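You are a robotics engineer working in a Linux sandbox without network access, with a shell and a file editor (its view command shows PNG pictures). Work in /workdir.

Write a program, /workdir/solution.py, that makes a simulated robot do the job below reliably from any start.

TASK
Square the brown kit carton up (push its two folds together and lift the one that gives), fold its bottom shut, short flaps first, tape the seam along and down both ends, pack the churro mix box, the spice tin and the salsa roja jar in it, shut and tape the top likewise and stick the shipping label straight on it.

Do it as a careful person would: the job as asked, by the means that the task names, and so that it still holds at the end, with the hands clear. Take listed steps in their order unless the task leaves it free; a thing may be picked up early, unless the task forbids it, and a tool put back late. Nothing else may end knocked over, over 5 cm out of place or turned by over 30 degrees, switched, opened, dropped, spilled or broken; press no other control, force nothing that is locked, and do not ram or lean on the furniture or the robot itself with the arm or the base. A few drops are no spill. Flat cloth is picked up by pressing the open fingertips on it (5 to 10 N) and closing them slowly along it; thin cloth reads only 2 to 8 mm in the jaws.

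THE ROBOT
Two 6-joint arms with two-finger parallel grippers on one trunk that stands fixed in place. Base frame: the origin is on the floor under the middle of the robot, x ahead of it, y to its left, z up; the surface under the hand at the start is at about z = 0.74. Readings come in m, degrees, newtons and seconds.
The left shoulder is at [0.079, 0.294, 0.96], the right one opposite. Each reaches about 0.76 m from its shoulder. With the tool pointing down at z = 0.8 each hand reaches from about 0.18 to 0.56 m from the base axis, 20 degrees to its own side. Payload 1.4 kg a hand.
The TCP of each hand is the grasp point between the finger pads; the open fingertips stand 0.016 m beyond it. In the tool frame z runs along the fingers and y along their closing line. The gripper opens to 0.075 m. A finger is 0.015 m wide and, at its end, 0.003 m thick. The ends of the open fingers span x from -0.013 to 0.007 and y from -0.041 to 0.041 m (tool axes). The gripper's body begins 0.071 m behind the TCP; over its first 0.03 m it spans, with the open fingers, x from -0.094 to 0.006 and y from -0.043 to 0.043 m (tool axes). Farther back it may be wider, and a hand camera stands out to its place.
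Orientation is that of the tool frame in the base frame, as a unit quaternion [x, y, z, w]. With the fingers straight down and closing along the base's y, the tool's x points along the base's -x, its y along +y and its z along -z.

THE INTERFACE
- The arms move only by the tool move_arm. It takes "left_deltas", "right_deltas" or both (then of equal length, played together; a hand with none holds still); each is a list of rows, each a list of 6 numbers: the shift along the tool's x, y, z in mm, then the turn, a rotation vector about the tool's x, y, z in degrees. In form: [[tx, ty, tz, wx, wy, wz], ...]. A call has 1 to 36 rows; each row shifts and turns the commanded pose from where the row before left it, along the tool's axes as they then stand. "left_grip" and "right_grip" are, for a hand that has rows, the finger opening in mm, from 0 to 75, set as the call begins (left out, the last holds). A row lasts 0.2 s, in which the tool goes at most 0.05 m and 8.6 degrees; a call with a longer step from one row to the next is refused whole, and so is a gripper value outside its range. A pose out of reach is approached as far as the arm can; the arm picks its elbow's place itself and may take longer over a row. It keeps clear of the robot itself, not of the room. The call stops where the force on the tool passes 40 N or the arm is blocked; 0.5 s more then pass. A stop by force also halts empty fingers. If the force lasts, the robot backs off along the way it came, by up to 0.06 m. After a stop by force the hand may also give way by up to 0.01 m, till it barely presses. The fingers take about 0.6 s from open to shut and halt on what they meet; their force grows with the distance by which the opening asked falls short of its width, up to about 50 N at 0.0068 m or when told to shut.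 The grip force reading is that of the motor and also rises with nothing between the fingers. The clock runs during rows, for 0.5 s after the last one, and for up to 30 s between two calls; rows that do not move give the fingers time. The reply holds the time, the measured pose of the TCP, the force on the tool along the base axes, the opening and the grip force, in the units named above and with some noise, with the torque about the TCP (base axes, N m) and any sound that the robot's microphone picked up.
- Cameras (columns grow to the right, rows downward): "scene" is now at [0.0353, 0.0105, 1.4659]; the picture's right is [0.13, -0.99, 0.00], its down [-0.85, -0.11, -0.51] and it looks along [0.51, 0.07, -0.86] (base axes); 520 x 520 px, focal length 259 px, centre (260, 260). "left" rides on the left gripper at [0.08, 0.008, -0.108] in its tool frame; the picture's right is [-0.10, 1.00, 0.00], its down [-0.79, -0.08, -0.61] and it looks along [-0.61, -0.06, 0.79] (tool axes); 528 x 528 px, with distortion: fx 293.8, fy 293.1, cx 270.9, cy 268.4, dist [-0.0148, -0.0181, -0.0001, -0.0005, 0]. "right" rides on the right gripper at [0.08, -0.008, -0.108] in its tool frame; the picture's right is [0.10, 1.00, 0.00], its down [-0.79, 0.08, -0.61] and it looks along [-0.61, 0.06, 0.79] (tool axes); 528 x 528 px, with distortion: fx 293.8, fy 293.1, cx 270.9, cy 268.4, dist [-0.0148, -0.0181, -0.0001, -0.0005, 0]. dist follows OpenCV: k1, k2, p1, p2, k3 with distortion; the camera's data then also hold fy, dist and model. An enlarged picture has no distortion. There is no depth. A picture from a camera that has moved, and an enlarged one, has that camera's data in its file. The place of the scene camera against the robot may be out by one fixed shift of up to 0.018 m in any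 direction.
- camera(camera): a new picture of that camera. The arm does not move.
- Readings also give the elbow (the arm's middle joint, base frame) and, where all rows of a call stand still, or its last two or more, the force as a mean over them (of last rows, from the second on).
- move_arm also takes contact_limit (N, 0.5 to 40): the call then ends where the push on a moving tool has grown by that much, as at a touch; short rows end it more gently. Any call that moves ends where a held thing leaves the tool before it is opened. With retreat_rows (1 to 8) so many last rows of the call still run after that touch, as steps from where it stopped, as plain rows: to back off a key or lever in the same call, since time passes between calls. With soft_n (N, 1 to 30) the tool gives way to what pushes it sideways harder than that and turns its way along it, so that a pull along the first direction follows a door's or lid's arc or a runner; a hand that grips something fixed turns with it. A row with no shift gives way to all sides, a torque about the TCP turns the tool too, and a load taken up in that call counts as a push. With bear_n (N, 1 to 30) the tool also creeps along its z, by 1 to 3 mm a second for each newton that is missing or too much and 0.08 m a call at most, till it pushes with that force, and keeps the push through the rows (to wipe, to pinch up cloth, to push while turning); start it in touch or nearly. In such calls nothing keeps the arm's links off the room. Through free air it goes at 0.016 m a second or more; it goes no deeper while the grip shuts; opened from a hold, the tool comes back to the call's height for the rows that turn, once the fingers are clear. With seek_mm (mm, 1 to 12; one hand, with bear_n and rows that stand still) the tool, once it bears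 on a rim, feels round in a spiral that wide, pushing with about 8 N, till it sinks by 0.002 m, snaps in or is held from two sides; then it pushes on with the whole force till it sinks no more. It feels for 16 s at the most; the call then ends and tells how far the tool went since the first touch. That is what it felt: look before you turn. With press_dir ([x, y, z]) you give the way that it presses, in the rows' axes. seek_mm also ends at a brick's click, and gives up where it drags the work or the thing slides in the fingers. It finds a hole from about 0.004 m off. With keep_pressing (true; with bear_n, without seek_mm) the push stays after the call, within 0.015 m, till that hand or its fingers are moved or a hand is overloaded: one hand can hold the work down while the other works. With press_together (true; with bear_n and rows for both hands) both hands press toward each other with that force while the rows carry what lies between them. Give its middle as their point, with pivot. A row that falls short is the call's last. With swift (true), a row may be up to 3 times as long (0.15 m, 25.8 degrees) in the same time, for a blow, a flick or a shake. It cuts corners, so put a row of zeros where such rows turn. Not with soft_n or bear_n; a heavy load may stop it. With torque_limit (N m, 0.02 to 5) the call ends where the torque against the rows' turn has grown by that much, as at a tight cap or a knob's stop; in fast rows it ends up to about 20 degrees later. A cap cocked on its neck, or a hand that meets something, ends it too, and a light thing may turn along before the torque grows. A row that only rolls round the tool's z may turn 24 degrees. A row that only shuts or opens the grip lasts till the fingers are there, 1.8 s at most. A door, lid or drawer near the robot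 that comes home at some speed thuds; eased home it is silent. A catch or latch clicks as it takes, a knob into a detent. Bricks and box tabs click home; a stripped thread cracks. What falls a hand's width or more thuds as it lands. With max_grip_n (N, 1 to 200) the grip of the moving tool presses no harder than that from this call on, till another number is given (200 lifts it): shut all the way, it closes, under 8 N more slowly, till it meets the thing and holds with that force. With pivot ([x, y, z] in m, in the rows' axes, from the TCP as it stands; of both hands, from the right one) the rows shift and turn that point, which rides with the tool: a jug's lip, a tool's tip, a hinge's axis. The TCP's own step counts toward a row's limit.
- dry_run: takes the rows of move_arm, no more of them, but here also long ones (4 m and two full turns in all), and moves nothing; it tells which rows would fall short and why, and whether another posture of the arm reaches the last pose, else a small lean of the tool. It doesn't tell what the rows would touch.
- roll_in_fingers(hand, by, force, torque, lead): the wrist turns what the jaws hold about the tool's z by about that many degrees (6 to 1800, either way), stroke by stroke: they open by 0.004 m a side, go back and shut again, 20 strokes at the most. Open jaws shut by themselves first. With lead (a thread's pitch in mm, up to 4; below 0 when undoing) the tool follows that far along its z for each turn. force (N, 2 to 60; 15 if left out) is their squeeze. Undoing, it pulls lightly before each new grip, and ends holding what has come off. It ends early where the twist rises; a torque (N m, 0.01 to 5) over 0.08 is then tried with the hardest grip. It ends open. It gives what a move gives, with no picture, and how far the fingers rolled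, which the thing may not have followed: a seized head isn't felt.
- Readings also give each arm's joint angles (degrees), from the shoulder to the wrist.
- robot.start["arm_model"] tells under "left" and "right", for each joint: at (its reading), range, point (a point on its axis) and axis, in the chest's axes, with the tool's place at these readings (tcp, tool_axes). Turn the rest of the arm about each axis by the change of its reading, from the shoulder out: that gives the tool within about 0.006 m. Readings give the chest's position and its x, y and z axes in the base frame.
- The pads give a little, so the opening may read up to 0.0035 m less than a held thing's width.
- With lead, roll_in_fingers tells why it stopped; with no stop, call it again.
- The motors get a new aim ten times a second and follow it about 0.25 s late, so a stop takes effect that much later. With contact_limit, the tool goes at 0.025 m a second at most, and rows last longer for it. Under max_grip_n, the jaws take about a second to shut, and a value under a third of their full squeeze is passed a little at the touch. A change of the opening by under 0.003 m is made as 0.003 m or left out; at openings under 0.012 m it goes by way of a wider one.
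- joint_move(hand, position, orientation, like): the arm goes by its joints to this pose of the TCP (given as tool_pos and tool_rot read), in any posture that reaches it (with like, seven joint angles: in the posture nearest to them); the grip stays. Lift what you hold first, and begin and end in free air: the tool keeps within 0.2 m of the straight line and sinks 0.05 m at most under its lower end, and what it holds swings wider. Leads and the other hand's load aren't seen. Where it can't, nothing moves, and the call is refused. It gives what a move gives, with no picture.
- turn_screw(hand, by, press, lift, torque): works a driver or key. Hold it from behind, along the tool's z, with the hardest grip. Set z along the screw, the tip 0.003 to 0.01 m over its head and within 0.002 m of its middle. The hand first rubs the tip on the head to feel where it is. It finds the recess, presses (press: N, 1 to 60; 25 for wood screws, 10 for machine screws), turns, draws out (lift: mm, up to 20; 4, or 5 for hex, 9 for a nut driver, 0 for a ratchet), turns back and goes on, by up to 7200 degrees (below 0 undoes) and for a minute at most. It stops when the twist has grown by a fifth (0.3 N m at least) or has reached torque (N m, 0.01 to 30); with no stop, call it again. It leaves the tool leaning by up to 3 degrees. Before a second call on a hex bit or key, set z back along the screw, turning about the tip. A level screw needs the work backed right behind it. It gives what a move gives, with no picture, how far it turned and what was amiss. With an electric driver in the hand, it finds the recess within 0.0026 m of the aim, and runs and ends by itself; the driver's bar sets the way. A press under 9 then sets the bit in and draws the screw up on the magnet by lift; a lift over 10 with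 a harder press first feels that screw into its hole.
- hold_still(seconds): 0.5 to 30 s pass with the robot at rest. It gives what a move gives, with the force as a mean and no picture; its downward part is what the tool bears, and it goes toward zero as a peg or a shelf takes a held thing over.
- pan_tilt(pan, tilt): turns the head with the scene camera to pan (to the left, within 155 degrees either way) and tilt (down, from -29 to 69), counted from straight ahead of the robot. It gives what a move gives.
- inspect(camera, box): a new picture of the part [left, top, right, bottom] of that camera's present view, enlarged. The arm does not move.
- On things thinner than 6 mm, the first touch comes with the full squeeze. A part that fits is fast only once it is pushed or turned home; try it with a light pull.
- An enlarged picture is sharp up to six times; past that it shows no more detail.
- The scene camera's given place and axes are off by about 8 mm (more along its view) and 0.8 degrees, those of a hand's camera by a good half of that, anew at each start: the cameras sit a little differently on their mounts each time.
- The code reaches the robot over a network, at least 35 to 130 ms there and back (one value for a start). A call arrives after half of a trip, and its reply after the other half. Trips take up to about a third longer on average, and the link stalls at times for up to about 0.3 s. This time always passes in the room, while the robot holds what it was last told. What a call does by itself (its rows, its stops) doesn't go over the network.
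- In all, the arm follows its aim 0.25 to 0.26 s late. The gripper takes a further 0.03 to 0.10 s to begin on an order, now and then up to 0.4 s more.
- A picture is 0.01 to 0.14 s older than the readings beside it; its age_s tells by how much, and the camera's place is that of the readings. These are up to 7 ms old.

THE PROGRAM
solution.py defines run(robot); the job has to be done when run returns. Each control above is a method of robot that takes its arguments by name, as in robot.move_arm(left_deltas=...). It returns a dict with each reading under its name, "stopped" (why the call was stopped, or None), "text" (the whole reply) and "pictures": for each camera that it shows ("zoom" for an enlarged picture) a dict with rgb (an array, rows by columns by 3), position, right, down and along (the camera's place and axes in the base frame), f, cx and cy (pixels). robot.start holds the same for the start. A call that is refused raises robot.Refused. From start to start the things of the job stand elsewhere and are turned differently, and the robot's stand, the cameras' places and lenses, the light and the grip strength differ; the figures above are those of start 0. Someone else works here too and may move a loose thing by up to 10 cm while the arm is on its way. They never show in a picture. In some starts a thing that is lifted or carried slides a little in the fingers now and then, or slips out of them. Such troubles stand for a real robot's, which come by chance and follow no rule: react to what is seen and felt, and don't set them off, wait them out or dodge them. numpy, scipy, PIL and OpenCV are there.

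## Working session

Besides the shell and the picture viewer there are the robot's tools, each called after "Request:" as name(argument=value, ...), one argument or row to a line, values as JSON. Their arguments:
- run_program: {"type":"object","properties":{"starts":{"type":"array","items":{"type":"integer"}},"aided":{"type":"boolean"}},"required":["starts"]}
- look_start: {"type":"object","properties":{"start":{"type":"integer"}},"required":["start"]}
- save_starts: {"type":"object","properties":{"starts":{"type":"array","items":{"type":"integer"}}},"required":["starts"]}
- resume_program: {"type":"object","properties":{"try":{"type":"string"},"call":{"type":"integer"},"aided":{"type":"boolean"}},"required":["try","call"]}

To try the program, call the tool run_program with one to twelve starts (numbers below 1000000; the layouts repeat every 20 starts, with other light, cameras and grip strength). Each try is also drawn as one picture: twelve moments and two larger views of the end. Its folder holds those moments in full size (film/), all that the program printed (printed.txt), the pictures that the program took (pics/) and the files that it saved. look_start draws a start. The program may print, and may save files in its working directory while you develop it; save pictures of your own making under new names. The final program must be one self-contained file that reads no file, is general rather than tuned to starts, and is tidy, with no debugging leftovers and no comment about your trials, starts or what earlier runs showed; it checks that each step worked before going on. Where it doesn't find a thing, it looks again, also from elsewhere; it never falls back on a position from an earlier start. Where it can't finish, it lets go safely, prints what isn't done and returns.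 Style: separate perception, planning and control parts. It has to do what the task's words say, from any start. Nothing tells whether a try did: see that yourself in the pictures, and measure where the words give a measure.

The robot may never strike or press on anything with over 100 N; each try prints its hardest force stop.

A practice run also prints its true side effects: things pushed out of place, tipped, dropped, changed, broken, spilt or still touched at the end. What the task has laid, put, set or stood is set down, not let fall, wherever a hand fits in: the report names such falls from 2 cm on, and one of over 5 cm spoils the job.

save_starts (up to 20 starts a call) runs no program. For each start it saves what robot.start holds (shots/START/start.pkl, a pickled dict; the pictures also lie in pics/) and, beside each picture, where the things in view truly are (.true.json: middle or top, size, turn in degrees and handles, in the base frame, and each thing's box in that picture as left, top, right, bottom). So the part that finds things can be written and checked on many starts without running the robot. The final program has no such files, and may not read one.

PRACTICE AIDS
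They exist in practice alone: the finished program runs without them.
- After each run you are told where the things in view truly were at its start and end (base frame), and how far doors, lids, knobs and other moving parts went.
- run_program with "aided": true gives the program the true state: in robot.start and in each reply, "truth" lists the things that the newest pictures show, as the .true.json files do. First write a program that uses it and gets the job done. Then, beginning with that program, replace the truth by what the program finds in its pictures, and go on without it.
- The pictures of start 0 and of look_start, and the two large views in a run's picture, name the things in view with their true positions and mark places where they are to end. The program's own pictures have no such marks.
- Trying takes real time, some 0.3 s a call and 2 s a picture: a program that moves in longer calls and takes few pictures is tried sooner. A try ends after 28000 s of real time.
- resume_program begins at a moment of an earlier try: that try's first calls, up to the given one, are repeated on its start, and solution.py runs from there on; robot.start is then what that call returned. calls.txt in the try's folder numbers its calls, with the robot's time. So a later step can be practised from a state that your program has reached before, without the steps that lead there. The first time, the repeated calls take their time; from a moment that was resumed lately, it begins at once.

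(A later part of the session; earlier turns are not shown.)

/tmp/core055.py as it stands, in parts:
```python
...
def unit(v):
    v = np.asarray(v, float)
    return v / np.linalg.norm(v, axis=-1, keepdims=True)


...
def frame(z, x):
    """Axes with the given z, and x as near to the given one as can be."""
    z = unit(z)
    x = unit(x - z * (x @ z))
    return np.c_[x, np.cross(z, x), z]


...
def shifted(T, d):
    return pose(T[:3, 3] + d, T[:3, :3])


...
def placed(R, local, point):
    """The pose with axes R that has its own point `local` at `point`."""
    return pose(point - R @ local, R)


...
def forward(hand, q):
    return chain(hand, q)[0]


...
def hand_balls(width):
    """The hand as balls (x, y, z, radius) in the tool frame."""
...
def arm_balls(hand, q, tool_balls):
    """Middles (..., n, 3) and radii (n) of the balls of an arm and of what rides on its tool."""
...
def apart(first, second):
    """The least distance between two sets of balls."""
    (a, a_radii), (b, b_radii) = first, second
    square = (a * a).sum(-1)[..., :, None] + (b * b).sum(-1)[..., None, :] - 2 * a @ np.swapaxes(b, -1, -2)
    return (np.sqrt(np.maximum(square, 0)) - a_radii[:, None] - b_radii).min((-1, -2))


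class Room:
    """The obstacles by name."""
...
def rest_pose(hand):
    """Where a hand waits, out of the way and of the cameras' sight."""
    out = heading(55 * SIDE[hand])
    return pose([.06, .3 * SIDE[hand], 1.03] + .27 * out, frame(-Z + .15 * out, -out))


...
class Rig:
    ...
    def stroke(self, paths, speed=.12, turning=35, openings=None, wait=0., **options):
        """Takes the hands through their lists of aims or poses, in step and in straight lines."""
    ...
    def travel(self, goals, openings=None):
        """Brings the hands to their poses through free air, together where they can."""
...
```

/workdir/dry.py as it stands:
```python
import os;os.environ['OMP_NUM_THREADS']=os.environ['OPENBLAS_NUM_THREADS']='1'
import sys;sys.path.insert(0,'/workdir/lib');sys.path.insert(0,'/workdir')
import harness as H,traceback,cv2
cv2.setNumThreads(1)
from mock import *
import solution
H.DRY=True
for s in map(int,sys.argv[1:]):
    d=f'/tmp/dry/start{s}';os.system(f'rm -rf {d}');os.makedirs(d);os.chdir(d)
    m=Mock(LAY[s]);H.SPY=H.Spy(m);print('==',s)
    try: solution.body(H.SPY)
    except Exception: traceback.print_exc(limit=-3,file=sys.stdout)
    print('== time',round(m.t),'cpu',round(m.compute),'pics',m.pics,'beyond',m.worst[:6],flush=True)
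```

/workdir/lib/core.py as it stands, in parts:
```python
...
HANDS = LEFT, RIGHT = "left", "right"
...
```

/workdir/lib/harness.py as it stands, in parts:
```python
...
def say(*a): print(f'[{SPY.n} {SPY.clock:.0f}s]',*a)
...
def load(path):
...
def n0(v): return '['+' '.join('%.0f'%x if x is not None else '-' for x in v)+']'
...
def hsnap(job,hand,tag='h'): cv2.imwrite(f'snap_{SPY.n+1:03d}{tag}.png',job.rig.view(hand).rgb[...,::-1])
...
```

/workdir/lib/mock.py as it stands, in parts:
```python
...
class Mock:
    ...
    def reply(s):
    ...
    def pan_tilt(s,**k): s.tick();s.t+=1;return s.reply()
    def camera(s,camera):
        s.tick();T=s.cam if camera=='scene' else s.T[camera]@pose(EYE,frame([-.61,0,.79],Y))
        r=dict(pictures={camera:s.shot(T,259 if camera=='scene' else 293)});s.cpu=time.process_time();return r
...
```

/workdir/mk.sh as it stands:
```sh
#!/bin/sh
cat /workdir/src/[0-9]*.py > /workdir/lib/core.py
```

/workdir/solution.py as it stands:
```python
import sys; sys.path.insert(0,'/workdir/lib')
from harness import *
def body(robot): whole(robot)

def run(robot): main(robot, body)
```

```bash
cd /workdir; sed -n 36,46p runs/057_start10/log.txt | cut -c1-600; sed -n 172,181p runs/057_start10/calls.txt | cut -c1-200; ls runs/057_start10/film runs/057_start10/pics | tail -40 | tr '\n' ' '; cat dev/vw.py | head -30
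```

```text
  !stopped move_arm stopped in row 1 (right hand): the arm was blocked; the commanded pose is now the measured one
[175]  text: stops so far: 1
[175 318s] FAIL tape/come/glide/stroke stopped in row 1 (right hand): the arm was blocked; the commanded pose is now the measured one
  !stopped move_arm stopped in row 2 (right hand): the arm was blocked; the commanded pose is now the measured one
[176]  text: stops so far: 2
[176 319s] FAIL let_go/back_off/relax/stroke stopped in row 2 (right hand): the arm was blocked; the commanded pose is now the measured one
  !stopped move_arm stopped in row 2 (right hand): the arm was blocked; the commanded pose is now the measured one
[177 321s] FAIL let_go/back_off/relax/stroke stopped in row 2 (right hand): the arm was blocked; the commanded pose is now the measured one
[190 340s]  confirm tape  True [488 -559 45] [-20 -6 -1]
[192 342s]  see whole/recover 0.72 on its op [430 -147 -91] c92 [90 90 50 50] err [-13 -3 -2] c88 [53 91 53 89]
[195 351s]  see shut_long_flaps/expect_carton 0.67 on its op [430 -147 -91] c91 [90 90 50 50] err [-13 -2 -2] c88 [53 91 53 89]
172 311.4 s move_arm
173 316.2 s move_arm
174 316.3 s inspect
175 317.7 s move_arm
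176 319.2 s move_arm
177 320.7 s move_arm
178 321.9 s move_arm
179 323.2 s move_arm
180 324.6 s move_arm
181 325.9 s move_arm
141_zoom.json 141_zoom.png 151_zoom.json 151_zoom.png 155_zoom.json 155_zoom.png 162_zoom.json 162_zoom.png 165_zoom.json 165_zoom.png 191_zoom.json 191_zoom.png 194_right.json 194_right.png 197_right.json 197_right.png 202_zoom.json 202_zoom.png 219_right.json 219_right.png 222_zoom.json 222_zoom.png 225_zoom.json 225_zoom.png 233_zoom.json 233_zoom.png 246_zoom.json 246_zoom.png 249_right.json 249_right.png 252_right.json 252_right.png 257_zoom.json 257_zoom.png 271_right.json 271_right.png 274_right.json 274_right.png 284_right.json 284_right.png """python dev/vw.py RUN START n n n ... -> m.png"""
import sys;sys.path.insert(0,'/workdir/lib')
from harness import *
ims=[]
for a in sys.argv[1:]:
    r,s,n=a.split(':');v=get_view(f'/workdir/runs/{int(r):03d}_start{s}/view_{int(n):03d}.pkl');im=cv2.resize(v.rgb[...,::-1],(440,440));cv2.putText(im,a,(4,16),0,.5,(0,255,255),1);ims.append(im)
c=min(len(ims),3 if len(ims)!=4 else 2)
while len(ims)%c: ims.append(ims[0]*0)
cv2.imwrite('/workdir/m.png',np.vstack([np.hstack(ims[i:i+c]) for i in range(0,len(ims),c)]))
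```

```bash
cd /workdir; cat lib/harness.py | cut -c1-260; ls runs/057_start10/film; python dev/vw.py 57:10:174 57:10:225 57:10:190
```

```text
"""dev harness: logging, checkpoints for resume"""
import os,re,sys,time,pickle,contextlib,traceback,glob
import numpy as np, cv2
from core import *
np.set_printoptions(precision=3,suppress=True,linewidth=200)
class Spy:
    def __init__(s,robot,n=0): s.r=robot;s.start=robot.start;s.Refused=robot.Refused;s.n=n;s.truth={};s.clock=0;s.see(robot.start)
    seen={}
    def odd(s,l):
        k=re.sub(r'[-\d.]+','',l)[:40];s.seen[k]=s.seen.get(k,0)+1
        if s.seen[k]<=2 or 'heard' in l: print(f'[{s.n}]  text:',l[:150])
    def see(s,rep):
        s.clock=rep.get('clock',s.clock)
        t=rep.get('truth') or []
        if isinstance(t,dict): t=t.get('things',[])
        for x in t: s.truth[x['name']]=x
    def __getattr__(s,name):
        f=getattr(s.r,name)
        def call(**k):
            try: rep=f(**k)
            finally: s.n+=1
            s.see(rep)
            if rep.get('stopped'): print('  !stopped',name,rep['stopped'])
            if name=='dry_run' and 'other arm' in rep['text']: print(f'[{s.n}]  crowded',[f.name for f in traceback.extract_stack()][-5:-3],re.findall(r'row \d+: [^;)]*',rep['text'])[:1])
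            elif name in('move_arm','joint_move','hold_still'):
                for l in rep['text'].splitlines():
                    if 'heard' in l and 'rip' not in l or not re.match(r'\s*(left|right|clock|chest|head|heard|pic|scene|truth|stopped|time|$)',l,re.I): s.odd(l)
            return rep
        return call
SPY=None;DRY=False
def start_no():
    m=re.search(r'start(\d+)',os.getcwd());return int(m.group(1)) if m else -1
def say(*a): print(f'[{SPY.n} {SPY.clock:.0f}s]',*a)
def save(job,tag):
    r=job.rig.robot;job.rig.robot=None
    pickle.dump((job,SPY.n,SPY.truth),open(f'ck_{tag}.pkl','wb'));job.rig.robot=r
def load(path):
    job,SPY.n,SPY.truth=pickle.load(open(path,'rb'));job.rig.robot=SPY
    if not hasattr(job.rig,'routes'): job.rig.routes={h:[] for h in HANDS}
    if not hasattr(job,'taped'): job.taped=0;job.labelled=False;job.rig.shares=dict.fromkeys(HANDS,1.)
    if DRY:
        m=SPY.r;m.job=job;Bench.belief=lambda b:b.carton and b.carton.faces();rig=job.rig;m.T={h:rig.tool(h) for h in HANDS};m.th.update(job.poses);m.w=dict(rig.widths)
        for h,l in rig.loads.items(): m.held[h]=l and (l.name,l.T)
        rig.calibration=Calibration();rig.commanded=dict(m.T);rig.read(m.reply());rig.scene=m.start['pictures']['scene']
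    elif 'left_tool_pos' in SPY.start: job.rig.read(SPY.start)
    return job
def snap(job,p,r=.2,tag=''):
    v=job.rig.view('scene',CORNERS*r*[1,1,.5]+p);cv2.imwrite(f'snap_{SPY.n:03d}{tag}.png',v.rgb[...,::-1]);return v
def tr(name,*keys):
    t=SPY.truth.get(name)
    return t and [t.get(k) for k in keys or ('centre','yaw','tilt')]
def flaps(end):
    return [SPY.truth.get(f'brown kit carton {w} {end} flap',{}).get('now') for w in WALLS]
def corner():
    for k,t in SPY.truth.items():
        if 'left wall' in k: return t['now']
        if 'back wall' in k: return 180-t['now']
def main(robot,body):
    global SPY
    SPY=Spy(robot)
    with open('log.txt','w',buffering=1) as f, contextlib.redirect_stdout(f):
        try: body(SPY)
        except Exception: traceback.print_exc(limit=-4,file=f)
        say('end')
TRACE=None
def n0(v): return '['+' '.join('%.0f'%x if x is not None else '-' for x in v)+']'
def trace(job):
    """logs every move to trace.txt"""
    global TRACE,JOB
    JOB=job;keep_views()
    TRACE=open('trace.txt','a',buffering=1);send=Rig.send
    def logged(rig,commands,*a,**k):
        names=[f.name for f in traceback.extract_stack()[:-1] if f.name not in('send','logged','main','run','<module>')][-3:]
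        try: send(rig,commands,*a,**k)
        finally:
            G=job.carton.ground[:3,:3] if job.carton else np.eye(3);t=''
            for h in [h for h in HANDS if h in commands or rig.aims[h].force.any()]:
                A=rig.aims[h];t+=f" {h[0].upper()}{'' if rig.shares[h]==1 else '*%.2f'%rig.shares[h]} lag{n0((apply(rig.tool(h),A.at)-apply(A.T,A.at))@G*1e3)} F{n0(np.array(rig.reply[h+'_contact_force'])@G)} w{rig.widths[h]*1e3:.0f}"
            c=tr('brown kit carton');end='top' if job.carton and job.carton.stance==ON_BOTTOM else 'bottom'
            snd=' '.join(re.findall(r'[^.\n]*(?:heard|ound:|microphone)[^.\n]*',rig.reply['text']))
            if c: t+=f" | {n0(np.array(c[0])*1e3)} {c[1]:.0f} {c[2]} c{corner() or 0:.0f} {n0(flaps(end))}"
            print(f"{SPY.n} {SPY.clock:.0f}s {'/'.join(names)}{t} {snd} {rig.reply['stopped'] or ''}",file=TRACE)
            if 'lay_label' in names and LEFT in commands and not DRY and 'shift' not in names and 'rest' not in names:
                print('   label',tr('shipping label','centre','yaw','tilt'),'tip',n0(apply(rig.tool(LEFT),fingertip())*1e3),file=TRACE)
                rig.view(LEFT);rig.view('scene',apply(rig.tool(LEFT),CORNERS*.1))
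    Rig.send=logged
def hsnap(job,hand,tag='h'): cv2.imwrite(f'snap_{SPY.n+1:03d}{tag}.png',job.rig.view(hand).rgb[...,::-1])
def true_carton(job):
    t=tr('brown kit carton')
    if not t: return job.carton
    c=job.carton;yaw=c.place[2]+wrap(t[1]-c.place[2],180);p=np.array(t[0])[:2]
    n=heading(yaw+90)[:2];p=p+.077*n*np.sign((c.place[:2]-p)@n);return c.but(place=(p[0],p[1],yaw))
def true_gun(job):
    """corrects the load pose by the truth (gun not flat)"""
    rig=job.rig;g=SPY.truth['red tape gun'];T=rig.tool(RIGHT)@rig.loads[RIGHT].T;h,c=apply(inv(T),[g['handles'][0],g['centre']])
    a=unit([.094,.017,0]);b=unit(c-h);ax=np.cross(a,b);D=pose(h,turn(np.degrees(ax)));say('gun error',n0(h*1e3),n0(np.degrees(ax)));rig.loads[RIGHT].T=rig.loads[RIGHT].T@D
def look_at(hand,target,facing,solids,other,dist=(.45,.65)):
    r=np.random.default_rng(0);S=unit(r.normal(0,1,(20000,3)));S=S[(S@facing<-.25)&(S[:,2]<-.1)&(S[:,0]<.35)]
    P=np.array([placed(frame(s,unit(r.normal(0,1,3)))@frame(unit([-.7,0,.79]),X).T,EYE,target-r.uniform(*dist)*s) for s in S]);m=merit(hand,P[:,None],hand_balls(OPEN),solids,.03);P,S=P[m>.5],S[m>.5]
    d=apart(arm_balls(hand,inverse(hand,P)[0],hand_balls(OPEN)),other);k=np.argmax(np.minimum(d,.05)*20-.5*np.abs(S@facing+.65));say('look',S[k],d[k]);return P[k]
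def hzoom(job,hand,p,r):
    rig=job.rig
    if not hasattr(rig,'hv') or hand not in rig.hv: rig.hv={hand:rig.view(hand)}
    v=rig.hv[hand];v.readings=dict(rig.readings);v.T=rig.calibration.camera_pose(v);uv=v.project(np.array([p]))[0];d=np.linalg.norm(p-v.T[:3,3]);k=int(293*r/d);uv=np.clip(uv,k,527-k)
    pic=rig.robot.inspect(camera=hand,box=[int(uv[0]-k),int(uv[1]-k),int(uv[0]+k),int(uv[1]+k)])['pictures']['zoom'];cv2.imwrite(f'snap_{SPY.n:03d}h.png',pic['rgb'][...,::-1])
def watch(job):
    """logs the roller's steps"""
    for name in ('bear','sight'):
        def wrapd(r,*a,f=getattr(Roller,name),name=name,**k):
            out=f(r,*a,**k);rig=r.rig;c=r.carton;G=rig.tool(RIGHT)@rig.loads[RIGHT].T;g=SPY.truth.get('red tape gun');t=''
            if g:
                tc=true_carton(job);h,m=np.array(g['handles'][0]),np.array(g['centre']);d=m-apply(G,[.094,.017,0]);t=n0(apply(inv(tc.lid),apply(G,ROLLER)+d+(d-(h-G[:3,3]))*1.4)*1e3)+' box'+n0((tc.place-c.place)*[1e3,1e3,1])
            say(name,n0(np.multiply(a,[1e3,1,1][:len(a)])),'%.0f'%(1e3*(out or 0)),'RIP'*rig.heard('rip'),'at',n0(apply(inv(c.lid),apply(G,ROLLER)+r.error(G))*1e3),'true',t,'F',n0(rig.exerted(RIGHT)@c.lid[:3,:3]),'e',n0(r.error(G)@c.lid[:3,:3]*1e3));return out
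        setattr(Roller,name,wrapd)
def ends(job):
    rig=job.rig;c=job.carton
    for h in HANDS:
        rig.travel({h:look_at(h,apply(c.lid,[-END*SIDE[h],0,-.02]),-SIDE[h]*c.lid[:3,0],job.room.without(),rig.body(OTHER[h]),(.25,.4))},{h:OPEN});hsnap(job,h,h[0]);job.rest(h)
    snap(job,c.lid[:3,3])

def keep_views():
    """saves each view with its pose and the truth, for offline vision work"""
    view=Rig.view
    def logged(rig,*a,**k):
        v=view(rig,*a,**k)
        if not DRY: pickle.dump((dict(camera=v.camera,T=v.T,K=v.K,dist=v.dist,mount=v.mount,readings=v.readings,clear=v.clear.astype(bool),png=cv2.imencode('.png',v.rgb)[1]),SPY.truth,
            [f.name for f in traceback.extract_stack()[:-1]][-4:],JOB and (JOB.carton,JOB.poses)),open(f'view_{SPY.n:03d}.pkl','wb'))
        return v
    Rig.view=logged
JOB=None
def get_view(path):
    d,truth,names,state=pickle.load(open(path,'rb'));K=d['K']
    v=View(d['camera'],dict(rgb=cv2.imdecode(d['png'],1),f=K[0,0],fy=K[1,1],cx=K[0,2],cy=K[1,2],dist=d['dist']),d['T'])
    v.clear=d['clear'].astype(np.float32);v.mount=d['mount'];v.readings=d['readings'];v.truth=truth;v.names=names;v.state=state;return v

TN={BOX:BOX,TIN:TIN,JAR:JAR,GUN:'red tape gun',LABEL:'shipping label'}
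def true_place(job):
    """true place of the carton in the program's convention, and its tilt"""
    t=tr('brown kit carton')
    if not t: return None
    if t[0][2]<.76: return np.array([*t[0][:2],t[1]])
    if job.carton.stance==LYING: return np.array([*t[0][:2],job.carton.place[2]+wrap(t[1]-job.carton.place[2],180)])
    return true_carton(job).place
def spy_on(job):
    """logs failures, sightings and picks"""
    def wrap_(cls,name,after):
        f=getattr(cls,name)
        def g(s,*a,**k):
            out=f(s,*a,**k);after(s,out,*a);return out
        setattr(cls,name,g)
    def sighted(b,out,*a):
        c,fit=out;t=true_place(b);who=[f.name for f in traceback.extract_stack()[:-2] if f.name not in('g','attempt','see_carton','main','body','run','<module>','h')][-2:]
        say(' see','/'.join(who),'%.2f'%fit,c.stance[:9],n0(c.place*[1e3,1e3,1]),'c%.0f'%c.corner,n0([*c.short,*c.long]),'err',t is not None and n0((c.place-t)*[1e3,1e3,1]),'c%.0f'%(corner() or 0),n0(flaps('top' if c.stance==ON_BOTTOM else 'bottom')))
    def confirmed(b,out,name,*a):
        t=SPY.truth.get(TN[name]);p=place_of(b.poses[name]) if name in b.poses else np.zeros(3)
        say(' confirm',name[:5],out,n0(p*[1e3,1e3,1]),t and n0([*((p[:2]-(t['handles'][0] if name==GUN else t['centre'])[:2])*1e3),wrap(p[2]-t['yaw'],180)*(name!=JAR)]))
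    wrap_(Job,'label_on_carton',lambda b,o:say(' label at',o is not None and n0(o*[1e3,1e3,1]),tr('shipping label','centre','yaw','tilt')));wrap_(Bench,'sight_carton',sighted);wrap_(Bench,'confirm',confirmed);wrap_(Bench,'find',lambda b,o,n,*a:confirmed(b,'fou
    init=Failure.__init__
    def failed(e,*a):
        init(e,*a);who=[f.name for f in traceback.extract_stack()[:-1] if f.name not in('g','attempt','main','body','run','<module>','send','logged')][-4:]
        if who[-1]!='find_route': say('FAIL','/'.join(who),str(a[0])[:110])
    Failure.__init__=failed
def whole(robot,resume=None,first=0,last=99):
    Bench.belief=lambda b:b.carton and b.carton.faces()
    b=load(resume) if resume else Job(robot)
    trace(b);watch(b);spy_on(b)
    if DRY: robot.r.job=b
    try:
        for k,step in list(enumerate(b.steps()))[first:last]:
            b.attempt(*step[1:]);say('DONE',k,step[0]);save(b,str(k))
            if k in(3,8,9) and not DRY: snap(b,b.carton.lid[:3,3],.16)
    except Failure: traceback.print_exc(limit=-3,file=sys.stdout)
    if last==99:
        b.let_go()
        if GUN in b.homes: b.return_gun()
        b.let_go()
        if b.carton.stance==ON_BOTTOM and not DRY: ends(b)
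    return b
00_0s.png
01_18s.png
02_75s.png
03_94s.png
04_118s.png
05_145s.png
06_183s.png
07_216s.png
08_262s.png
09_307s.png
10_383s.png
11_430s.png
```

View /workdir/m.png

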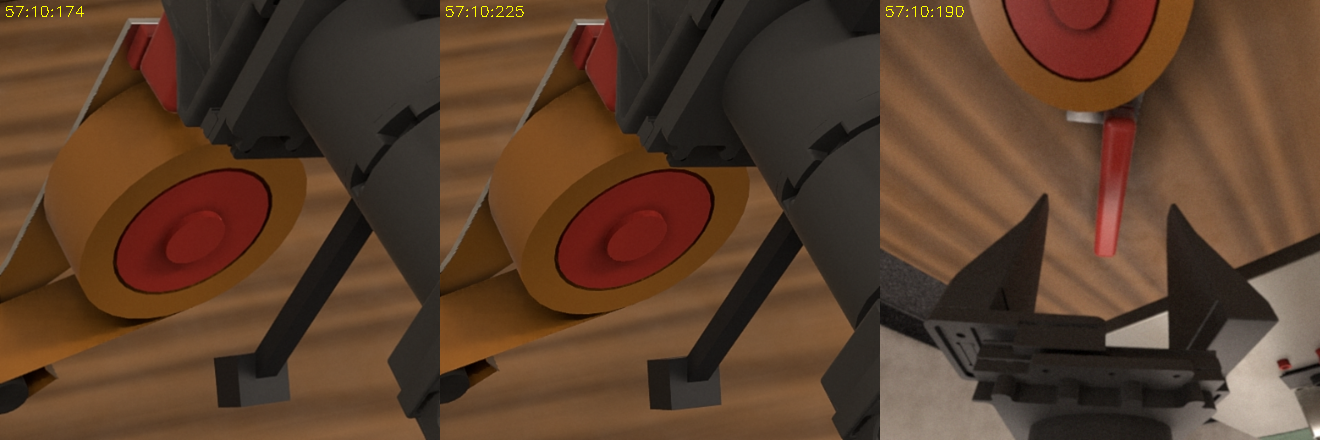

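```bash
cd /workdir; cat > /tmp/q3.py <<'EOF'
import sys; sys.path.insert(0,'lib')
from harness import *
import glob
for f in sorted(glob.glob('runs/057_start*/view_*.pkl')):
    d,truth,names,state=pickle.load(open(f,'rb'))
    if 'sight' in names: print(f[5:],d['readings']['right'].round(1),d['readings']['left'].round(0),state[0].place.round(3), round(1000*apart(*(arm_balls(h,d['readings'][h],hand_balls(.03)) for h in HANDS))))
EOF
python /tmp/q3.py; python - <<'EOF'
import json
print(json.load(open('/workdir/start0/pics/000_right.json')).keys())
import pickle,glob
s=pickle.load(open(glob.glob('/workdir/shots/*/start.pkl')[0],'rb'))
print([j['range'] for j in s['arm_model']['right']['joints']] if 'joints' in s['arm_model']['right'] else s['arm_model']['right'])
EOF
```

```text
057_start1/view_174.pkl [ -3.6 -29.6 133.4 -18.7  89.   10.9] [ 41.  40.  64.  45.  66. -34.] [  0.44   -0.144 -90.922] 163
057_start1/view_390.pkl [ -3.6 -19.4 144.8 -39.9  84.1  10.8] [ 36.  46.  73.  36.  51. -52.] [  0.449  -0.134 -86.113] 180
057_start10/view_174.pkl [ -6.5 -31.6 133.  -18.   84.7   9.1] [ 41.  40.  65.  44.  67. -32.] [  0.432  -0.151 -90.126] 176
057_start10/view_225.pkl [ -5.5 -36.6 134.7 -14.5  88.4   8.8] [ 39.  42.  63.  49.  51. -53.] [  0.422  -0.154 -92.895] 190
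057_start13/view_184.pkl [ -3.2 -31.1 134.2 -16.8  87.4   9. ] [ 40.  39.  67.  46.  66. -38.] [  0.435  -0.142 -89.315] 176
057_start14/view_232.pkl [ -5.7 -23.8 130.2 -20.4  80.6  10.4] [ 40.  39.  65.  43.  65. -29.] [  0.455  -0.139 -86.164] 163
057_start14/view_316.pkl [ -8.  -20.  127.7 -21.7  75.6  10.6] [ 40.  45.  56.  49.  64. -34.] [  0.456  -0.143 -83.362] 163
057_start17/view_208.pkl [ -5.7 -26.2 131.9 -19.4  81.9  11.2] [ 41.  40.  65.  46.  70. -29.] [  0.446  -0.142 -86.98 ] 170
057_start17/view_429.pkl [ -4.6 -20.8 144.9 -37.7  81.8  11.4] [ 36.  47.  71.  39.  52. -51.] [  0.448  -0.136 -85.972] 185
057_start2/view_265.pkl [ -6.3 -25.3 131.9 -19.4  78.4  10.3] [ 42.  38.  67.  41.  70. -29.] [  0.444  -0.14  -85.725] 157
057_start2/view_512.pkl [ -4.9 -26.6 148.7 -34.7  83.4  10.2] [ 38.  44.  75.  35.  51. -54.] [  0.436  -0.143 -89.4  ] 177
057_start4/view_144.pkl [ -4.4 -30.2 133.2 -14.7  87.1   9.5] [ 42.  39.  66.  43.  69. -29.] [  0.437  -0.145 -89.749] 161
057_start4/view_391.pkl [  0.2 -28.4 148.7 -33.   93.1   9.1] [ 37.  49.  68.  42.  52. -55.] [  0.441  -0.133 -91.267] 177
057_start6/view_222.pkl [ -2.7 -21.1 128.4 -18.8  86.6   8.8] [ 40.  49.  48.  57.  66. -39.] [  0.465  -0.133 -86.142] 157
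057_start9/view_278.pkl [ -4.9 -30.6 133.9 -17.3  85.5   9.3] [ 41.  40.  65.  44.  66. -32.] [  0.438  -0.144 -90.853] 170
057_start9/view_495.pkl [ -2.1 -24.3 147.  -36.1  87.2   8.7] [ 36.  49.  66.  42.  50. -54.] [  0.447  -0.134 -89.915] 181
dict_keys(['position', 'right', 'down', 'along', 'f', 'cx', 'cy', 'fy', 'dist', 'model', 'age_s'])
{'at': [29.41, 13.17, 0.0, 95.33, 71.18, 89.72, 29.54], 'range': [[-148.0, 173.0], [-88.0, 118.0], [0.0, 0.0], [2.0, 175.0], [-88.0, 88.0], [2.0, 178.0], [-118.0, 118.0]], 'point': [[0.06, -0.3, -0.0409], [0.0774, -0.2902, 0.0], [0.0774, -0.2902, 0.0], [0.1298, -0.2606, 0.2571], [0.3488, -0.1371, 0.2362], [0.3836, -0.1176, 0.1624], [0.3493, -0.1367, 0.1269]], 'axis': [[0.0, 0.0, 1.0], [-0.4911, 0.8711, 0.0], [0.0, 0.0, 0.0], [-0.4911, 0.8711, 0.0], [-0.4911, 0.8711, 0.0], [-0.8711, -0.4911, -0.0056], [0.0025, 0.007, -1.0]], 'slides': [False, False, False, False, False, False, False], 'tcp': [0.3056, -0.1357, -0.0042], 'tool_axes': [[-1.0, 0.0021, -0.0025], [0.0021, 1.0, 0.007], [0.0025, 0.007, -1.0]]}
```

```bash
cd /workdir; cat build.sh; cat > dev/z5.py <<'EOF'
def body(robot):
    room=Room();rig=Rig(robot,room);room.solids["unknown"]=UNKNOWN
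    rig.travel({h:rest_pose(h) for h in HANDS})
    del room.solids["unknown"]
    T0=forward(RIGHT,np.array([-6.5,-28,131,-20,84.7,9.1]))
    rig.travel({RIGHT:shifted(T0,.03*X)})
    for dx in (0,-.01,-.02,-.03,-.05,-.07):
        for dz in (0,-.025):
            try: rig.stroke({RIGHT:[shifted(T0,dx*X+dz*Z)]},heedless=True)
            except Failure as e: say('FAIL',e)
            say(dx,dz,rig.readings[RIGHT].round(1),n0(rig.lag(RIGHT)*1e3),rig.reply['right_contact_force'],rig.reply['right_elbow'])
    print(rig.reply['text'])
    rig.travel({LEFT:placed(frame(unit([-.5,-1,0]),Z),0*Z,np.array([.2,.15,1.2]))})
    hsnap(type('J',(),{'rig':rig}),LEFT)
EOF
./build.sh dev/z5.py; python dry.py 10 2>&1 | tail -22 | cut -c1-150
```

```text
#!/bin/sh
/workdir/mk.sh
( echo "import sys; sys.path.insert(0,'/workdir/lib')"; echo "from harness import *"; cat $1; echo; echo "def run(robot): main(robot, body)" ) > /workdir/solution.py
== 10
Traceback (most recent call last):
  File "/workdir/dry.py", line 11, in <module>
    try: solution.body(H.SPY)
         ~~~~~~~~~~~~~^^^^^^^
  File "/workdir/solution.py", line 13, in body
    say(dx,dz,rig.readings[RIGHT].round(1),n0(rig.lag(RIGHT)*1e3),rig.reply['right_contact_force'],rig.reply['right_elbow'])
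                                                                                                   ~~~~~~~~~^^^^^^^^^^^^^^^
KeyError: 'right_elbow'
== time 5 cpu 0 pics 1 beyond []
```

```bash
cd /workdir; cat > dev/z5.py <<'EOF'
def body(robot):
    room=Room();rig=Rig(robot,room);room.solids["unknown"]=UNKNOWN
    rig.travel({h:rest_pose(h) for h in HANDS})
    del room.solids["unknown"]
    T0=forward(RIGHT,np.array([-6.5,-28,131,-20,84.7,9.1]))
    rig.travel({RIGHT:shifted(T0,.03*X)})
    for dx in (0,-.01,-.02,-.03,-.05,-.07):
        for dz in (0,-.025):
            try: rig.stroke({RIGHT:[shifted(T0,dx*X+dz*Z)]},heedless=True)
            except Failure as e: say('FAIL',e)
            say(dx,dz,rig.readings[RIGHT].round(1),n0(rig.lag(RIGHT)*1e3),rig.reply['right_contact_force'],rig.reply.get('right_elbow'))
    print(rig.reply['text'])
    robot.pan_tilt(pan=-105,tilt=40);robot.camera(camera='scene')
EOF
./build.sh dev/z5.py; python dry.py 10 2>&1 | tail -5 | cut -c1-150
```

```text
[12 13s] -0.05 -0.025 [ -8.4 -41.  142.  -18.   82.8   9.3] [0 0 -0] [0, 0, 0] None
[13 14s] -0.07 0 [ -9.5 -45.4 137.5  -9.1  81.7   9.5] [0 0 -0] [0, 0, 0] None
[14 15s] -0.07 -0.025 [ -9.5 -46.5 143.5 -14.   81.7   9.5] [0 -0 -0] [0, 0, 0] None
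heard: rip
== time 16 cpu 0 pics 2 beyond []
```

Request:
run_program(
  starts=[10],
  aided=true,
)

```text
start 10: the program ran to its end; ended at 18 s after 16 calls; force stops 0; side effects: none; picture: runs/058_start10/film.png
truly, at the start (base frame, m): brown kit carton middle [0.32, -0.099, 0.742], turned -77.0 degrees; churro mix box middle [0.384, 0.129, 0.759], turned -108.0 degrees; brown kit carton inside top [0.277, -0.11, 0.818], turned -77.0 degrees; spice tin middle [0.29, 0.168, 0.756], turned 98.0 degrees; salsa roja jar middle [0.291, 0.302, 0.76], turned -4.0 degrees; shipping label middle [0.503, 0.183, 0.815], turned -124.0 degrees; brown kit carton left bottom flap middle [0.229, -0.084, 0.748], turned to 0.0 degrees (shut 90.0, open 0.0); brown kit carton left wall middle [0.312, -0.065, 0.748], turned to 2.0 degrees (shut 90.0, open 0.0); brown kit carton front bottom flap middle [0.234, -0.12, 0.742], turned to 0.0 degrees (shut 90.0, open 0.0); label feeder middle [0.524, 0.169, 0.777], turned -124.0 degrees; brown kit carton left top flap middle [0.395, -0.046, 0.748], turned to 0.0 degrees (shut 90.0, open 0.0); brown kit carton front top flap middle [0.407, -0.079, 0.742], turned to 0.0 degrees (shut 90.0, open 0.0); brown kit carton back bottom flap middle [0.268, -0.266, 0.751], turned to 0.0 degrees (shut 90.0, open 0.0); brown kit carton back wall middle [0.354, -0.245, 0.751], turned to 178.0 degrees (shut 90.0, open 0.0); brown kit carton back top flap middle [0.441, -0.225, 0.751], turned to 0.0 degrees (shut 90.0, open 0.0)
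truly, at the end (base frame, m): brown kit carton middle [0.32, -0.099, 0.742], turned -77.0 degrees; churro mix box middle [0.384, 0.129, 0.759], turned -108.0 degrees; spice tin middle [0.29, 0.168, 0.756], turned 98.0 degrees; salsa roja jar middle [0.291, 0.302, 0.76], turned -4.0 degrees; shipping label middle [0.503, 0.183, 0.815], turned -124.0 degrees; brown kit carton back wall middle [0.354, -0.245, 0.751], turned to 178.0 degrees (shut 90.0, open 0.0); brown kit carton back top flap middle [0.441, -0.225, 0.751], turned to 0.0 degrees (shut 90.0, open 0.0); red tape gun middle [0.453, -0.477, 0.769], turned -13.0 degrees; brown kit carton back bottom flap middle [0.268, -0.266, 0.751], turned to 0.0 degrees (shut 90.0, open 0.0)
truly, parts that move: brown kit carton left bottom flap turns from 90 (shut) to 0 (open) degrees: 0 at the start, 0 to 0 on the way, 0 at the end; brown kit carton left wall turns from 90 (shut) to 0 (open) degrees: 2 at the start, 2 to 2 on the way, 2 at the end; brown kit carton front bottom flap turns from 90 (shut) to 0 (open) degrees: 0 at the start, 0 to 0 on the way, 0 at the end; brown kit carton left top flap turns from 90 (shut) to 0 (open) degrees: 0 at the start, 0 to 0 on the way, 0 at the end; brown kit carton front top flap turns from 90 (shut) to 0 (open) degrees: 0 at the start, 0 to 0 on the way, 0 at the end; brown kit carton back bottom flap turns from 90 (shut) to 0 (open) degrees: 0 at the start, 0 to 0 on the way, 0 at the end; brown kit carton back wall turns from 90 (shut) to 0 (open) degrees: 178 at the start, 178 to 178 on the way, 178 at the end; brown kit carton back top flap turns from 90 (shut) to 0 (open) degrees: 0 at the start, 0 to 0 on the way, 0 at the end
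```

```bash
cd /workdir; cut -c1-200 runs/058_start10/log.txt; ls runs/058_start10/pics
```

```text
[3 5s] 0 0 [ -6.2 -28.1 131.4 -20.5  84.9   8.9] [0 -1 0] [1.4, 0.5, 0.8] [-0.044, -0.2889, 1.1931]
[4 6s] 0 -0.025 [ -6.4 -28.1 136.8 -25.6  84.9   8.9] [1 -0 0] [0.5, 0.7, 1.1] [-0.0439, -0.2881, 1.193]
[5 7s] -0.01 0 [ -6.8 -30.2 132.5 -19.2  84.3   9. ] [-1 0 2] [0.6, 0.8, -2.3] [-0.0521, -0.2873, 1.1879]
[6 8s] -0.01 -0.025 [ -6.9 -30.6 137.6 -24.1  84.3   8.9] [1 0 -2] [-1.5, 0.3, 1.7] [-0.053, -0.2861, 1.1871]
[7 9s] -0.02 0 [ -7.1 -32.4 133.5 -17.8  83.9   8.9] [-2 -0 3] [0.7, -0.2, -1.6] [-0.0607, -0.2851, 1.183]
[8 10s] -0.02 -0.025 [ -7.3 -32.7 138.7 -22.9  83.9   8.9] [-1 1 -1] [0.2, 1.0, 2.1] [-0.062, -0.2839, 1.182]
[9 11s] -0.03 0 [ -7.5 -34.9 134.3 -16.2  83.5   9. ] [-2 -0 2] [1.2, 0.0, -2.0] [-0.07, -0.2829, 1.1768]
[10 12s] -0.03 -0.025 [ -7.3 -35.6 139.7 -21.1  83.7   8.9] [-0 -1 -1] [0.7, -0.1, 1.6] [-0.073, -0.283, 1.1751]
[11 13s] -0.05 0 [ -8.2 -40.4 136.3 -12.8  83.    9.1] [0 -1 1] [1.5, 0.3, -0.9] [-0.0901, -0.2791, 1.1611]
[12 14s] -0.05 -0.025 [ -8.5 -41.  141.6 -17.5  82.7   9.1] [0 1 -1] [0.8, 1.2, 2.6] [-0.0919, -0.2768, 1.159]
[13 14s] -0.07 0 [ -9.2 -45.3 137.7  -9.4  81.9   9.3] [-1 -1 1] [0.0, 1.3, 0.1] [-0.1061, -0.2731, 1.1458]
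[14 15s] -0.07 -0.025 [ -9.5 -46.4 143.2 -13.9  81.7   9.2] [-0 0 -2] [0.3, 1.6, 2.4] [-0.109, -0.2718, 1.1419]
clock: 15.3
left_tool_pos: [0.2131, 0.5225, 1.0274]
left_tool_rot: [-0.462, 0.883, 0.039, 0.065]
left_contact_force: [0.4, 0.6, -0.3]
left_moment: [0.01, 0.05, -0.02]
left_gripper_width: 0.075
left_grasp_force: 0.0
left_joint angles: [-55.2, 2.1, 0.0, 90.8, 78.5, 90.5, 0.0]
left_elbow: [0.077, 0.3242, 1.224]
right_tool_pos: [0.3809, -0.3223, 1.1593]
right_tool_rot: [0.054, 0.66, 0.046, 0.748]
right_contact_force: [0.3, 1.6, 2.4]
right_moment: [0.02, 0.13, -0.02]
right_gripper_width: 0.075
right_grasp_force: 0.2
right_joint angles: [-9.5, -46.4, 0.0, 143.1, -13.7, 81.6, 9.3]
right_elbow: [-0.109, -0.2718, 1.1419]
right joints allow a turn about the tool's z of: [100.0, -120.0]
chest position: [0.0, 0.0, 0.96]
chest axes: [[1.0, 0.0, 0.0], [0.0, 1.0, 0.0], [0.0, 0.0, 1.0]]
head pan, tilt: [4.3, 61.7]
[16 18s] end
000_left.json
000_left.png
000_right.json
000_right.png
000_scene.json
000_scene.png
019_scene.json
019_scene.png
```

```bash
cd /workdir; grep -E "^\[(2[2-6][0-9]|3[0-6][0-9])" runs/057_start14/log.txt | cut -c1-150
```

```text
[222 375s]  see seal/measure_for_taping 0.53 on its op [455 -139 -86] c91 [90 90 90 90] err [-11 3 -0] c88 [90 91 53 93]
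[225 380s]  see seal/measure_for_taping 0.30 on its op [460 -142 -85] c93 [90 90 90 90] err [-7 -0 1] c88 [90 91 53 93]
[227 383s]  confirm tape  True [377 -686 30] [-9 3 0]
[232 392s] sight [] 0  at [98 1 53] true [96 -1 58] box[13 -2 0] F [-0 -1 -0] e [0 0 0]
[234 394s] bear [-98 100 2] -5  at [98 -1 16] true [97 -4 26] box[13 -2 0] F [-1 3 -5] e [-0 0 -4]
[237 398s] bear [-185 112 2] 1  at [126 1 -47] true [129 -1 -38] box[13 -3 0] F [-2 -0 -0] e [-0 -0 -4]
[239 400s] bear [-185 112] 2 RIP at [125 -1 -45] true [128 -1 -35] box[13 -3 0] F [-7 2 -1] e [2 -0 -4]
[240 402s] bear [-145 112 6] 1 RIP at [126 -4 -11] true [125 -7 -2] box[14 -4 0] F [-6 -0 1] e [3 -0 -4]
[242 405s] bear [-98 100 2] 10  at [111 -6 15] true [108 -10 16] box[14 -3 0] F [-2 1 -2] e [3 -1 4]
[244 406s] bear [-98 100 2] 1  at [109 -2 16] true [106 -4 16] box[14 -3 0] F [-2 4 -5] e [3 -1 5]
[246 409s] bear [-98 100] 2  at [109 -1 16] true [107 -4 16] box[13 -3 0] F [-2 3 -8] e [3 -1 7]
[247 410s] bear [-60 95 6] 1  at [110 2 16] true [110 -1 15] box[13 -3 0] F [-5 -2 -5] e [4 -1 8]
[250 414s] bear [-98 100 2] -2  at [99 -1 16] true [94 -4 16] box[13 -2 1] F [-1 2 -4] e [3 -0 6]
[252 416s] bear [-98 100] 1  at [100 -2 16] true [95 -5 16] box[13 -2 1] F [-1 2 -8] e [3 -0 7]
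[253 417s] bear [-60 95 7] 1  at [70 -0 16] true [67 -3 14] box[13 -2 1] F [-1 1 -8] e [4 -0 8]
[256 421s] bear [-98 100 2] -2  at [99 -14 16] true [94 -17 16] box[13 -2 1] F [-1 3 -5] e [3 -0 6]
[258 423s] bear [-98 100] 1  at [99 -15 16] true [94 -17 16] box[13 -2 1] F [-1 2 -8] e [3 -0 7]
[259 425s] bear [-60 95 7] 1  at [70 -13 16] true [67 -15 17] box[13 -2 1] F [-1 1 -8] e [4 -0 8]
[262 428s] bear [-98 100 2] -2  at [96 10 16] true [92 4 18] box[14 -2 1] F [-1 3 -5] e [3 -0 6]
[264 431s] bear [-98 100] 1  at [98 8 16] true [92 4 15] box[13 -2 1] F [-1 3 -9] e [3 -0 7]
[265 432s] bear [-60 95 6] 1  at [70 12 16] true [66 9 16] box[13 -2 1] F [-1 1 -8] e [4 -1 8]
[265 432s] FAIL seal/tape/lay/roll the tape does not take
[306 490s]  see seal/measure_for_taping 0.64 on its op [456 -143 -83] c92 [90 90 90 90] err [-5 1 -0] c87 [90 91 90 91]
[309 494s]  see seal/measure_for_taping 0.24 on its op [449 -148 -86] c91 [90 90 90 90] err [-13 -4 -3] c87 [90 91 90 91]
[311 498s]  confirm tape  True [377 -686 31] [-8 4 1]
[316 507s] sight [] 0  at [99 1 53] true [99 4 58] box[6 -1 0] F [-0 0 -0] e [0 0 0]
[318 509s] bear [-98 100 2] 6 RIP at [99 -6 16] true [102 -2 16] box[6 -1 0] F [-1 2 -3] e [0 0 6]
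[320]  text: heard: snap, thud
[320 513s] FAIL seal/tape/glide/stroke stopped in row 9 (right hand): the held thing left the tool; the commanded pose is now the measured one
[326 520s]  see whole/recover 0.59 on its op [456 -144 -83] c93 [90 90 90 90] err [-6 -0 -0] c87 [90 91 90 91]
[344 541s] FAIL _run_code/whole/recover/find the tape gun is not to be seen
[348 546s]  confirm tape  False [377 -686 31] [-217 -59 -86]
[365 566s] FAIL return_gun/carry/take/find the tape gun is not to be seen
[365 566s] end
```

```bash
cd /workdir; ./tt 057 14 316 325 | cut -c1-220; ls runs/057_start14/view_3[2-6]*; python dev/vw.py 57:14:316 57:14:329 57:14:348; python - <<'EOF'
import pickle,sys
sys.path.insert(0,'/workdir/lib')
import harness
d,t,n,s=pickle.load(open('/workdir/runs/057_start14/view_348.pkl','rb'));print(t['red tape gun'])
EOF
./tt 057 13 74 80 | cut -c1-220;  grep -E "^\[(7[0-9]|8[0-9]|9[0-9]) " runs/057_start13/log.txt | cut -c1-150
```

```text
317 come/glide L lag[-2 -7 -5] F[-0 -3 18] w42 R lag[2 1 3] F[0 -1 -0] w22 | [386 -153 866] -83 90 c87 [90 91 90 91]  
318 wrapd/bear L lag[-2 -7 -5] F[-0 -2 18] w42 R lag[1 -6 -6] F[-0 -3 -3] w22 | [386 -153 866] -83 90 c87 [90 91 90 91] heard: rip 
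319 feel/glide L lag[-2 -7 -5] F[-1 -2 18] w42 R lag[2 0 4] F[0 -1 -7] w22 | [386 -153 866] -83 90 c87 [90 91 90 91]  
320 tape/glide R lag[0 0 0] F[1 0 -0] w0 | [386 -153 866] -83 90 c87 [90 91 90 91] heard: snap, thud ROW 9 (right hand): the held thing left the tool
321 back_off/relax L lag[-4 -2 -2] F[-0 -1 0] w42 R lag[0 -0 -0] F[-0 -0 1] w0 | [386 -153 866] -83 90 c87 [90 91 90 91]  
322 let_go/back_off L lag[-6 -2 -7] F[-5 -5 -2] w42 | [386 -153 866] -83 90 c87 [90 91 90 91]  
323 let_go/back_off L lag[-2 -1 1] F[-5 -6 -2] w42 | [386 -153 866] -83 90 c87 [90 91 90 91]  
324 let_go/rest/travel L lag[-6 -3 23] F[-2 2 3] w42 R lag[-0 1 -0] F[-0 -0 -1] w0 | [386 -153 866] -83 90 c87 [90 91 90 91]  
runs/057_start14/view_326.pkl
runs/057_start14/view_327.pkl
runs/057_start14/view_328.pkl
runs/057_start14/view_329.pkl
runs/057_start14/view_332.pkl
runs/057_start14/view_334.pkl
runs/057_start14/view_336.pkl
runs/057_start14/view_340.pkl
runs/057_start14/view_342.pkl
runs/057_start14/view_344.pkl
runs/057_start14/view_348.pkl
runs/057_start14/view_350.pkl
runs/057_start14/view_351.pkl
runs/057_start14/view_352.pkl
runs/057_start14/view_354.pkl
runs/057_start14/view_356.pkl
runs/057_start14/view_358.pkl
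runs/057_start14/view_361.pkl
runs/057_start14/view_363.pkl
runs/057_start14/view_365.pkl
{'name': 'red tape gun', 'centre': [0.552, -0.543, 0.789], 'size': [0.307, 0.125, 0.058], 'yaw': 117.0, 'tilt': 90, 'foot_top_z': [0.676, 0.903], 'handles': [[0.594, -0.627, 0.772]]}
74 carry/take/travel R lag[-0 -1 3] F[-3 -4 -0] w75 | [314 -48 866] -76 90 c86 [0 -0 1 -0]  
76 carry/take R lag[-2 -1 2] F[-1 -1 -0] w75 | [314 -48 866] -76 90 c86 [0 -0 1 -0]  
77 carry/take/grip R lag[-2 -1 1] F[-1 -2 -1] w22 | [314 -48 866] -76 90 c86 [0 -0 1 -0]  
78 carry/take R lag[0 0 0] F[-1 -1 -0] w0 | [314 -48 866] -76 90 c86 [0 -0 1 -0]  ROW 3 (right hand): the held thing left the tool
79 back_off/relax L lag[0 0 -0] F[-1 -0 0] w70 R lag[-0 -0 -0] F[1 0 0] w0 | [314 -48 866] -76 90 c86 [0 -0 1 -0]  
80 let_go/rest/travel R lag[1 -0 -2] F[-1 1 -2] w0 | [314 -48 866] -76 90 c86 [0 -0 1 -0]  
[71 165s]  see roll_up/lead 0.76 on its op [393 -38 -78] c92 [0 0 0 0] err [4 -9 -2] c86 [0 -0 1 -0]
[71 165s] DONE 2 standing it bottom up
[75 173s]  confirm tape  True [404 -482 -7] [-10 -2 0]
[78 177s] FAIL move_gun/carry/take/stroke stopped in row 3 (right hand): the held thing left the tool; the commanded pose is now the measured one
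[81 180s]  see whole/recover 0.69 on its op [390 -39 -77] c93 [0 0 0 0] err [1 -10 -1] c86 [0 -0 1 -0]
[84 180s]  confirm tape  found [395 -496 -6] [-9 -2 0]
[87 185s]  confirm tape  True [393 -496 -6] [-11 -2 -0]
[96 196s]  confirm tape  True [495 -563 46] [-9 -4 -0]
[99 209s]  see lead/expect_carton 0.79 on its op [389 -40 -77] c94 [0 0 0 0] err [0 -10 -1] c86 [0 -0 1 -0]
```

View /workdir/m.png

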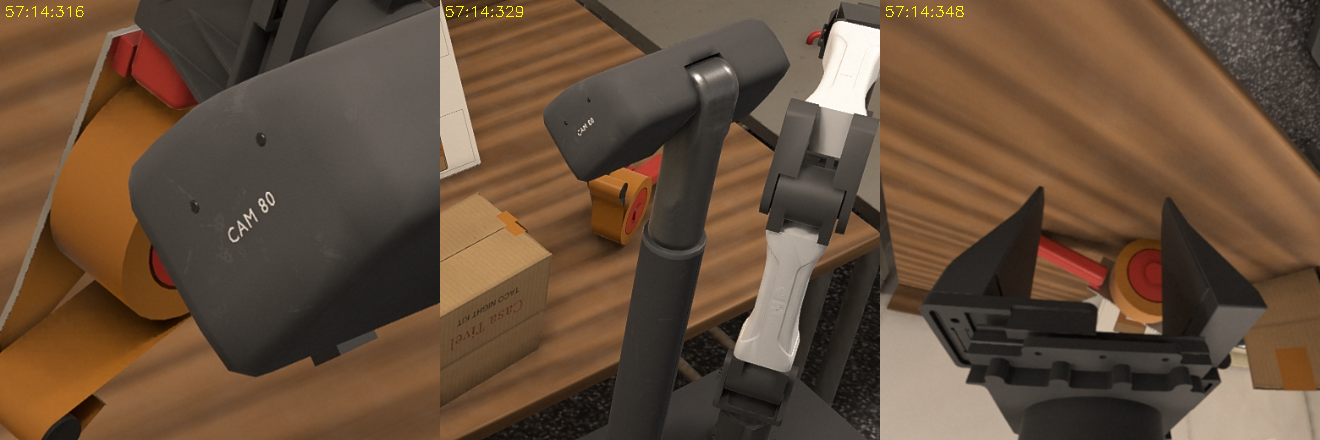

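```bash
cd /workdir; grep -H -E "left the tool|slipped|thud" runs/0[345]*/log.txt | grep -v '!stopped' | sed 's/; the commanded.*//; s/runs\///; s/\/log.txt//' | cut -c1-170; ls -d runs/04[89]* runs/05[0157]* | wc -l
```

```text
030_start42:core.Stopped: stopped in row 1 (left hand): the held thing left the tool
040_start16:[225 342s] FAIL tape/wrapd/glide/stroke stopped in row 5 (right hand): the held thing left the tool
047_start16:[194 294s] FAIL recover/let_go/put/travel stopped in row 34 (right hand): the held thing left the tool
048_start16:[70 116s] FAIL move_gun/carry/put/travel stopped in row 1 (right hand): the held thing left the tool
055_start14:[636]  text: heard: thud, thud
057_start13:[78 177s] FAIL move_gun/carry/take/stroke stopped in row 3 (right hand): the held thing left the tool
057_start14:[320]  text: heard: snap, thud
057_start14:[320 513s] FAIL seal/tape/glide/stroke stopped in row 9 (right hand): the held thing left the tool
057_start16:[174]  text: heard: thud
057_start5:[178]  text: heard: thud, thud
057_start9:[233 386s] FAIL seal/shut_long_flaps/fold/stroke stopped in row 1 (left hand): the held thing left the tool
49
```

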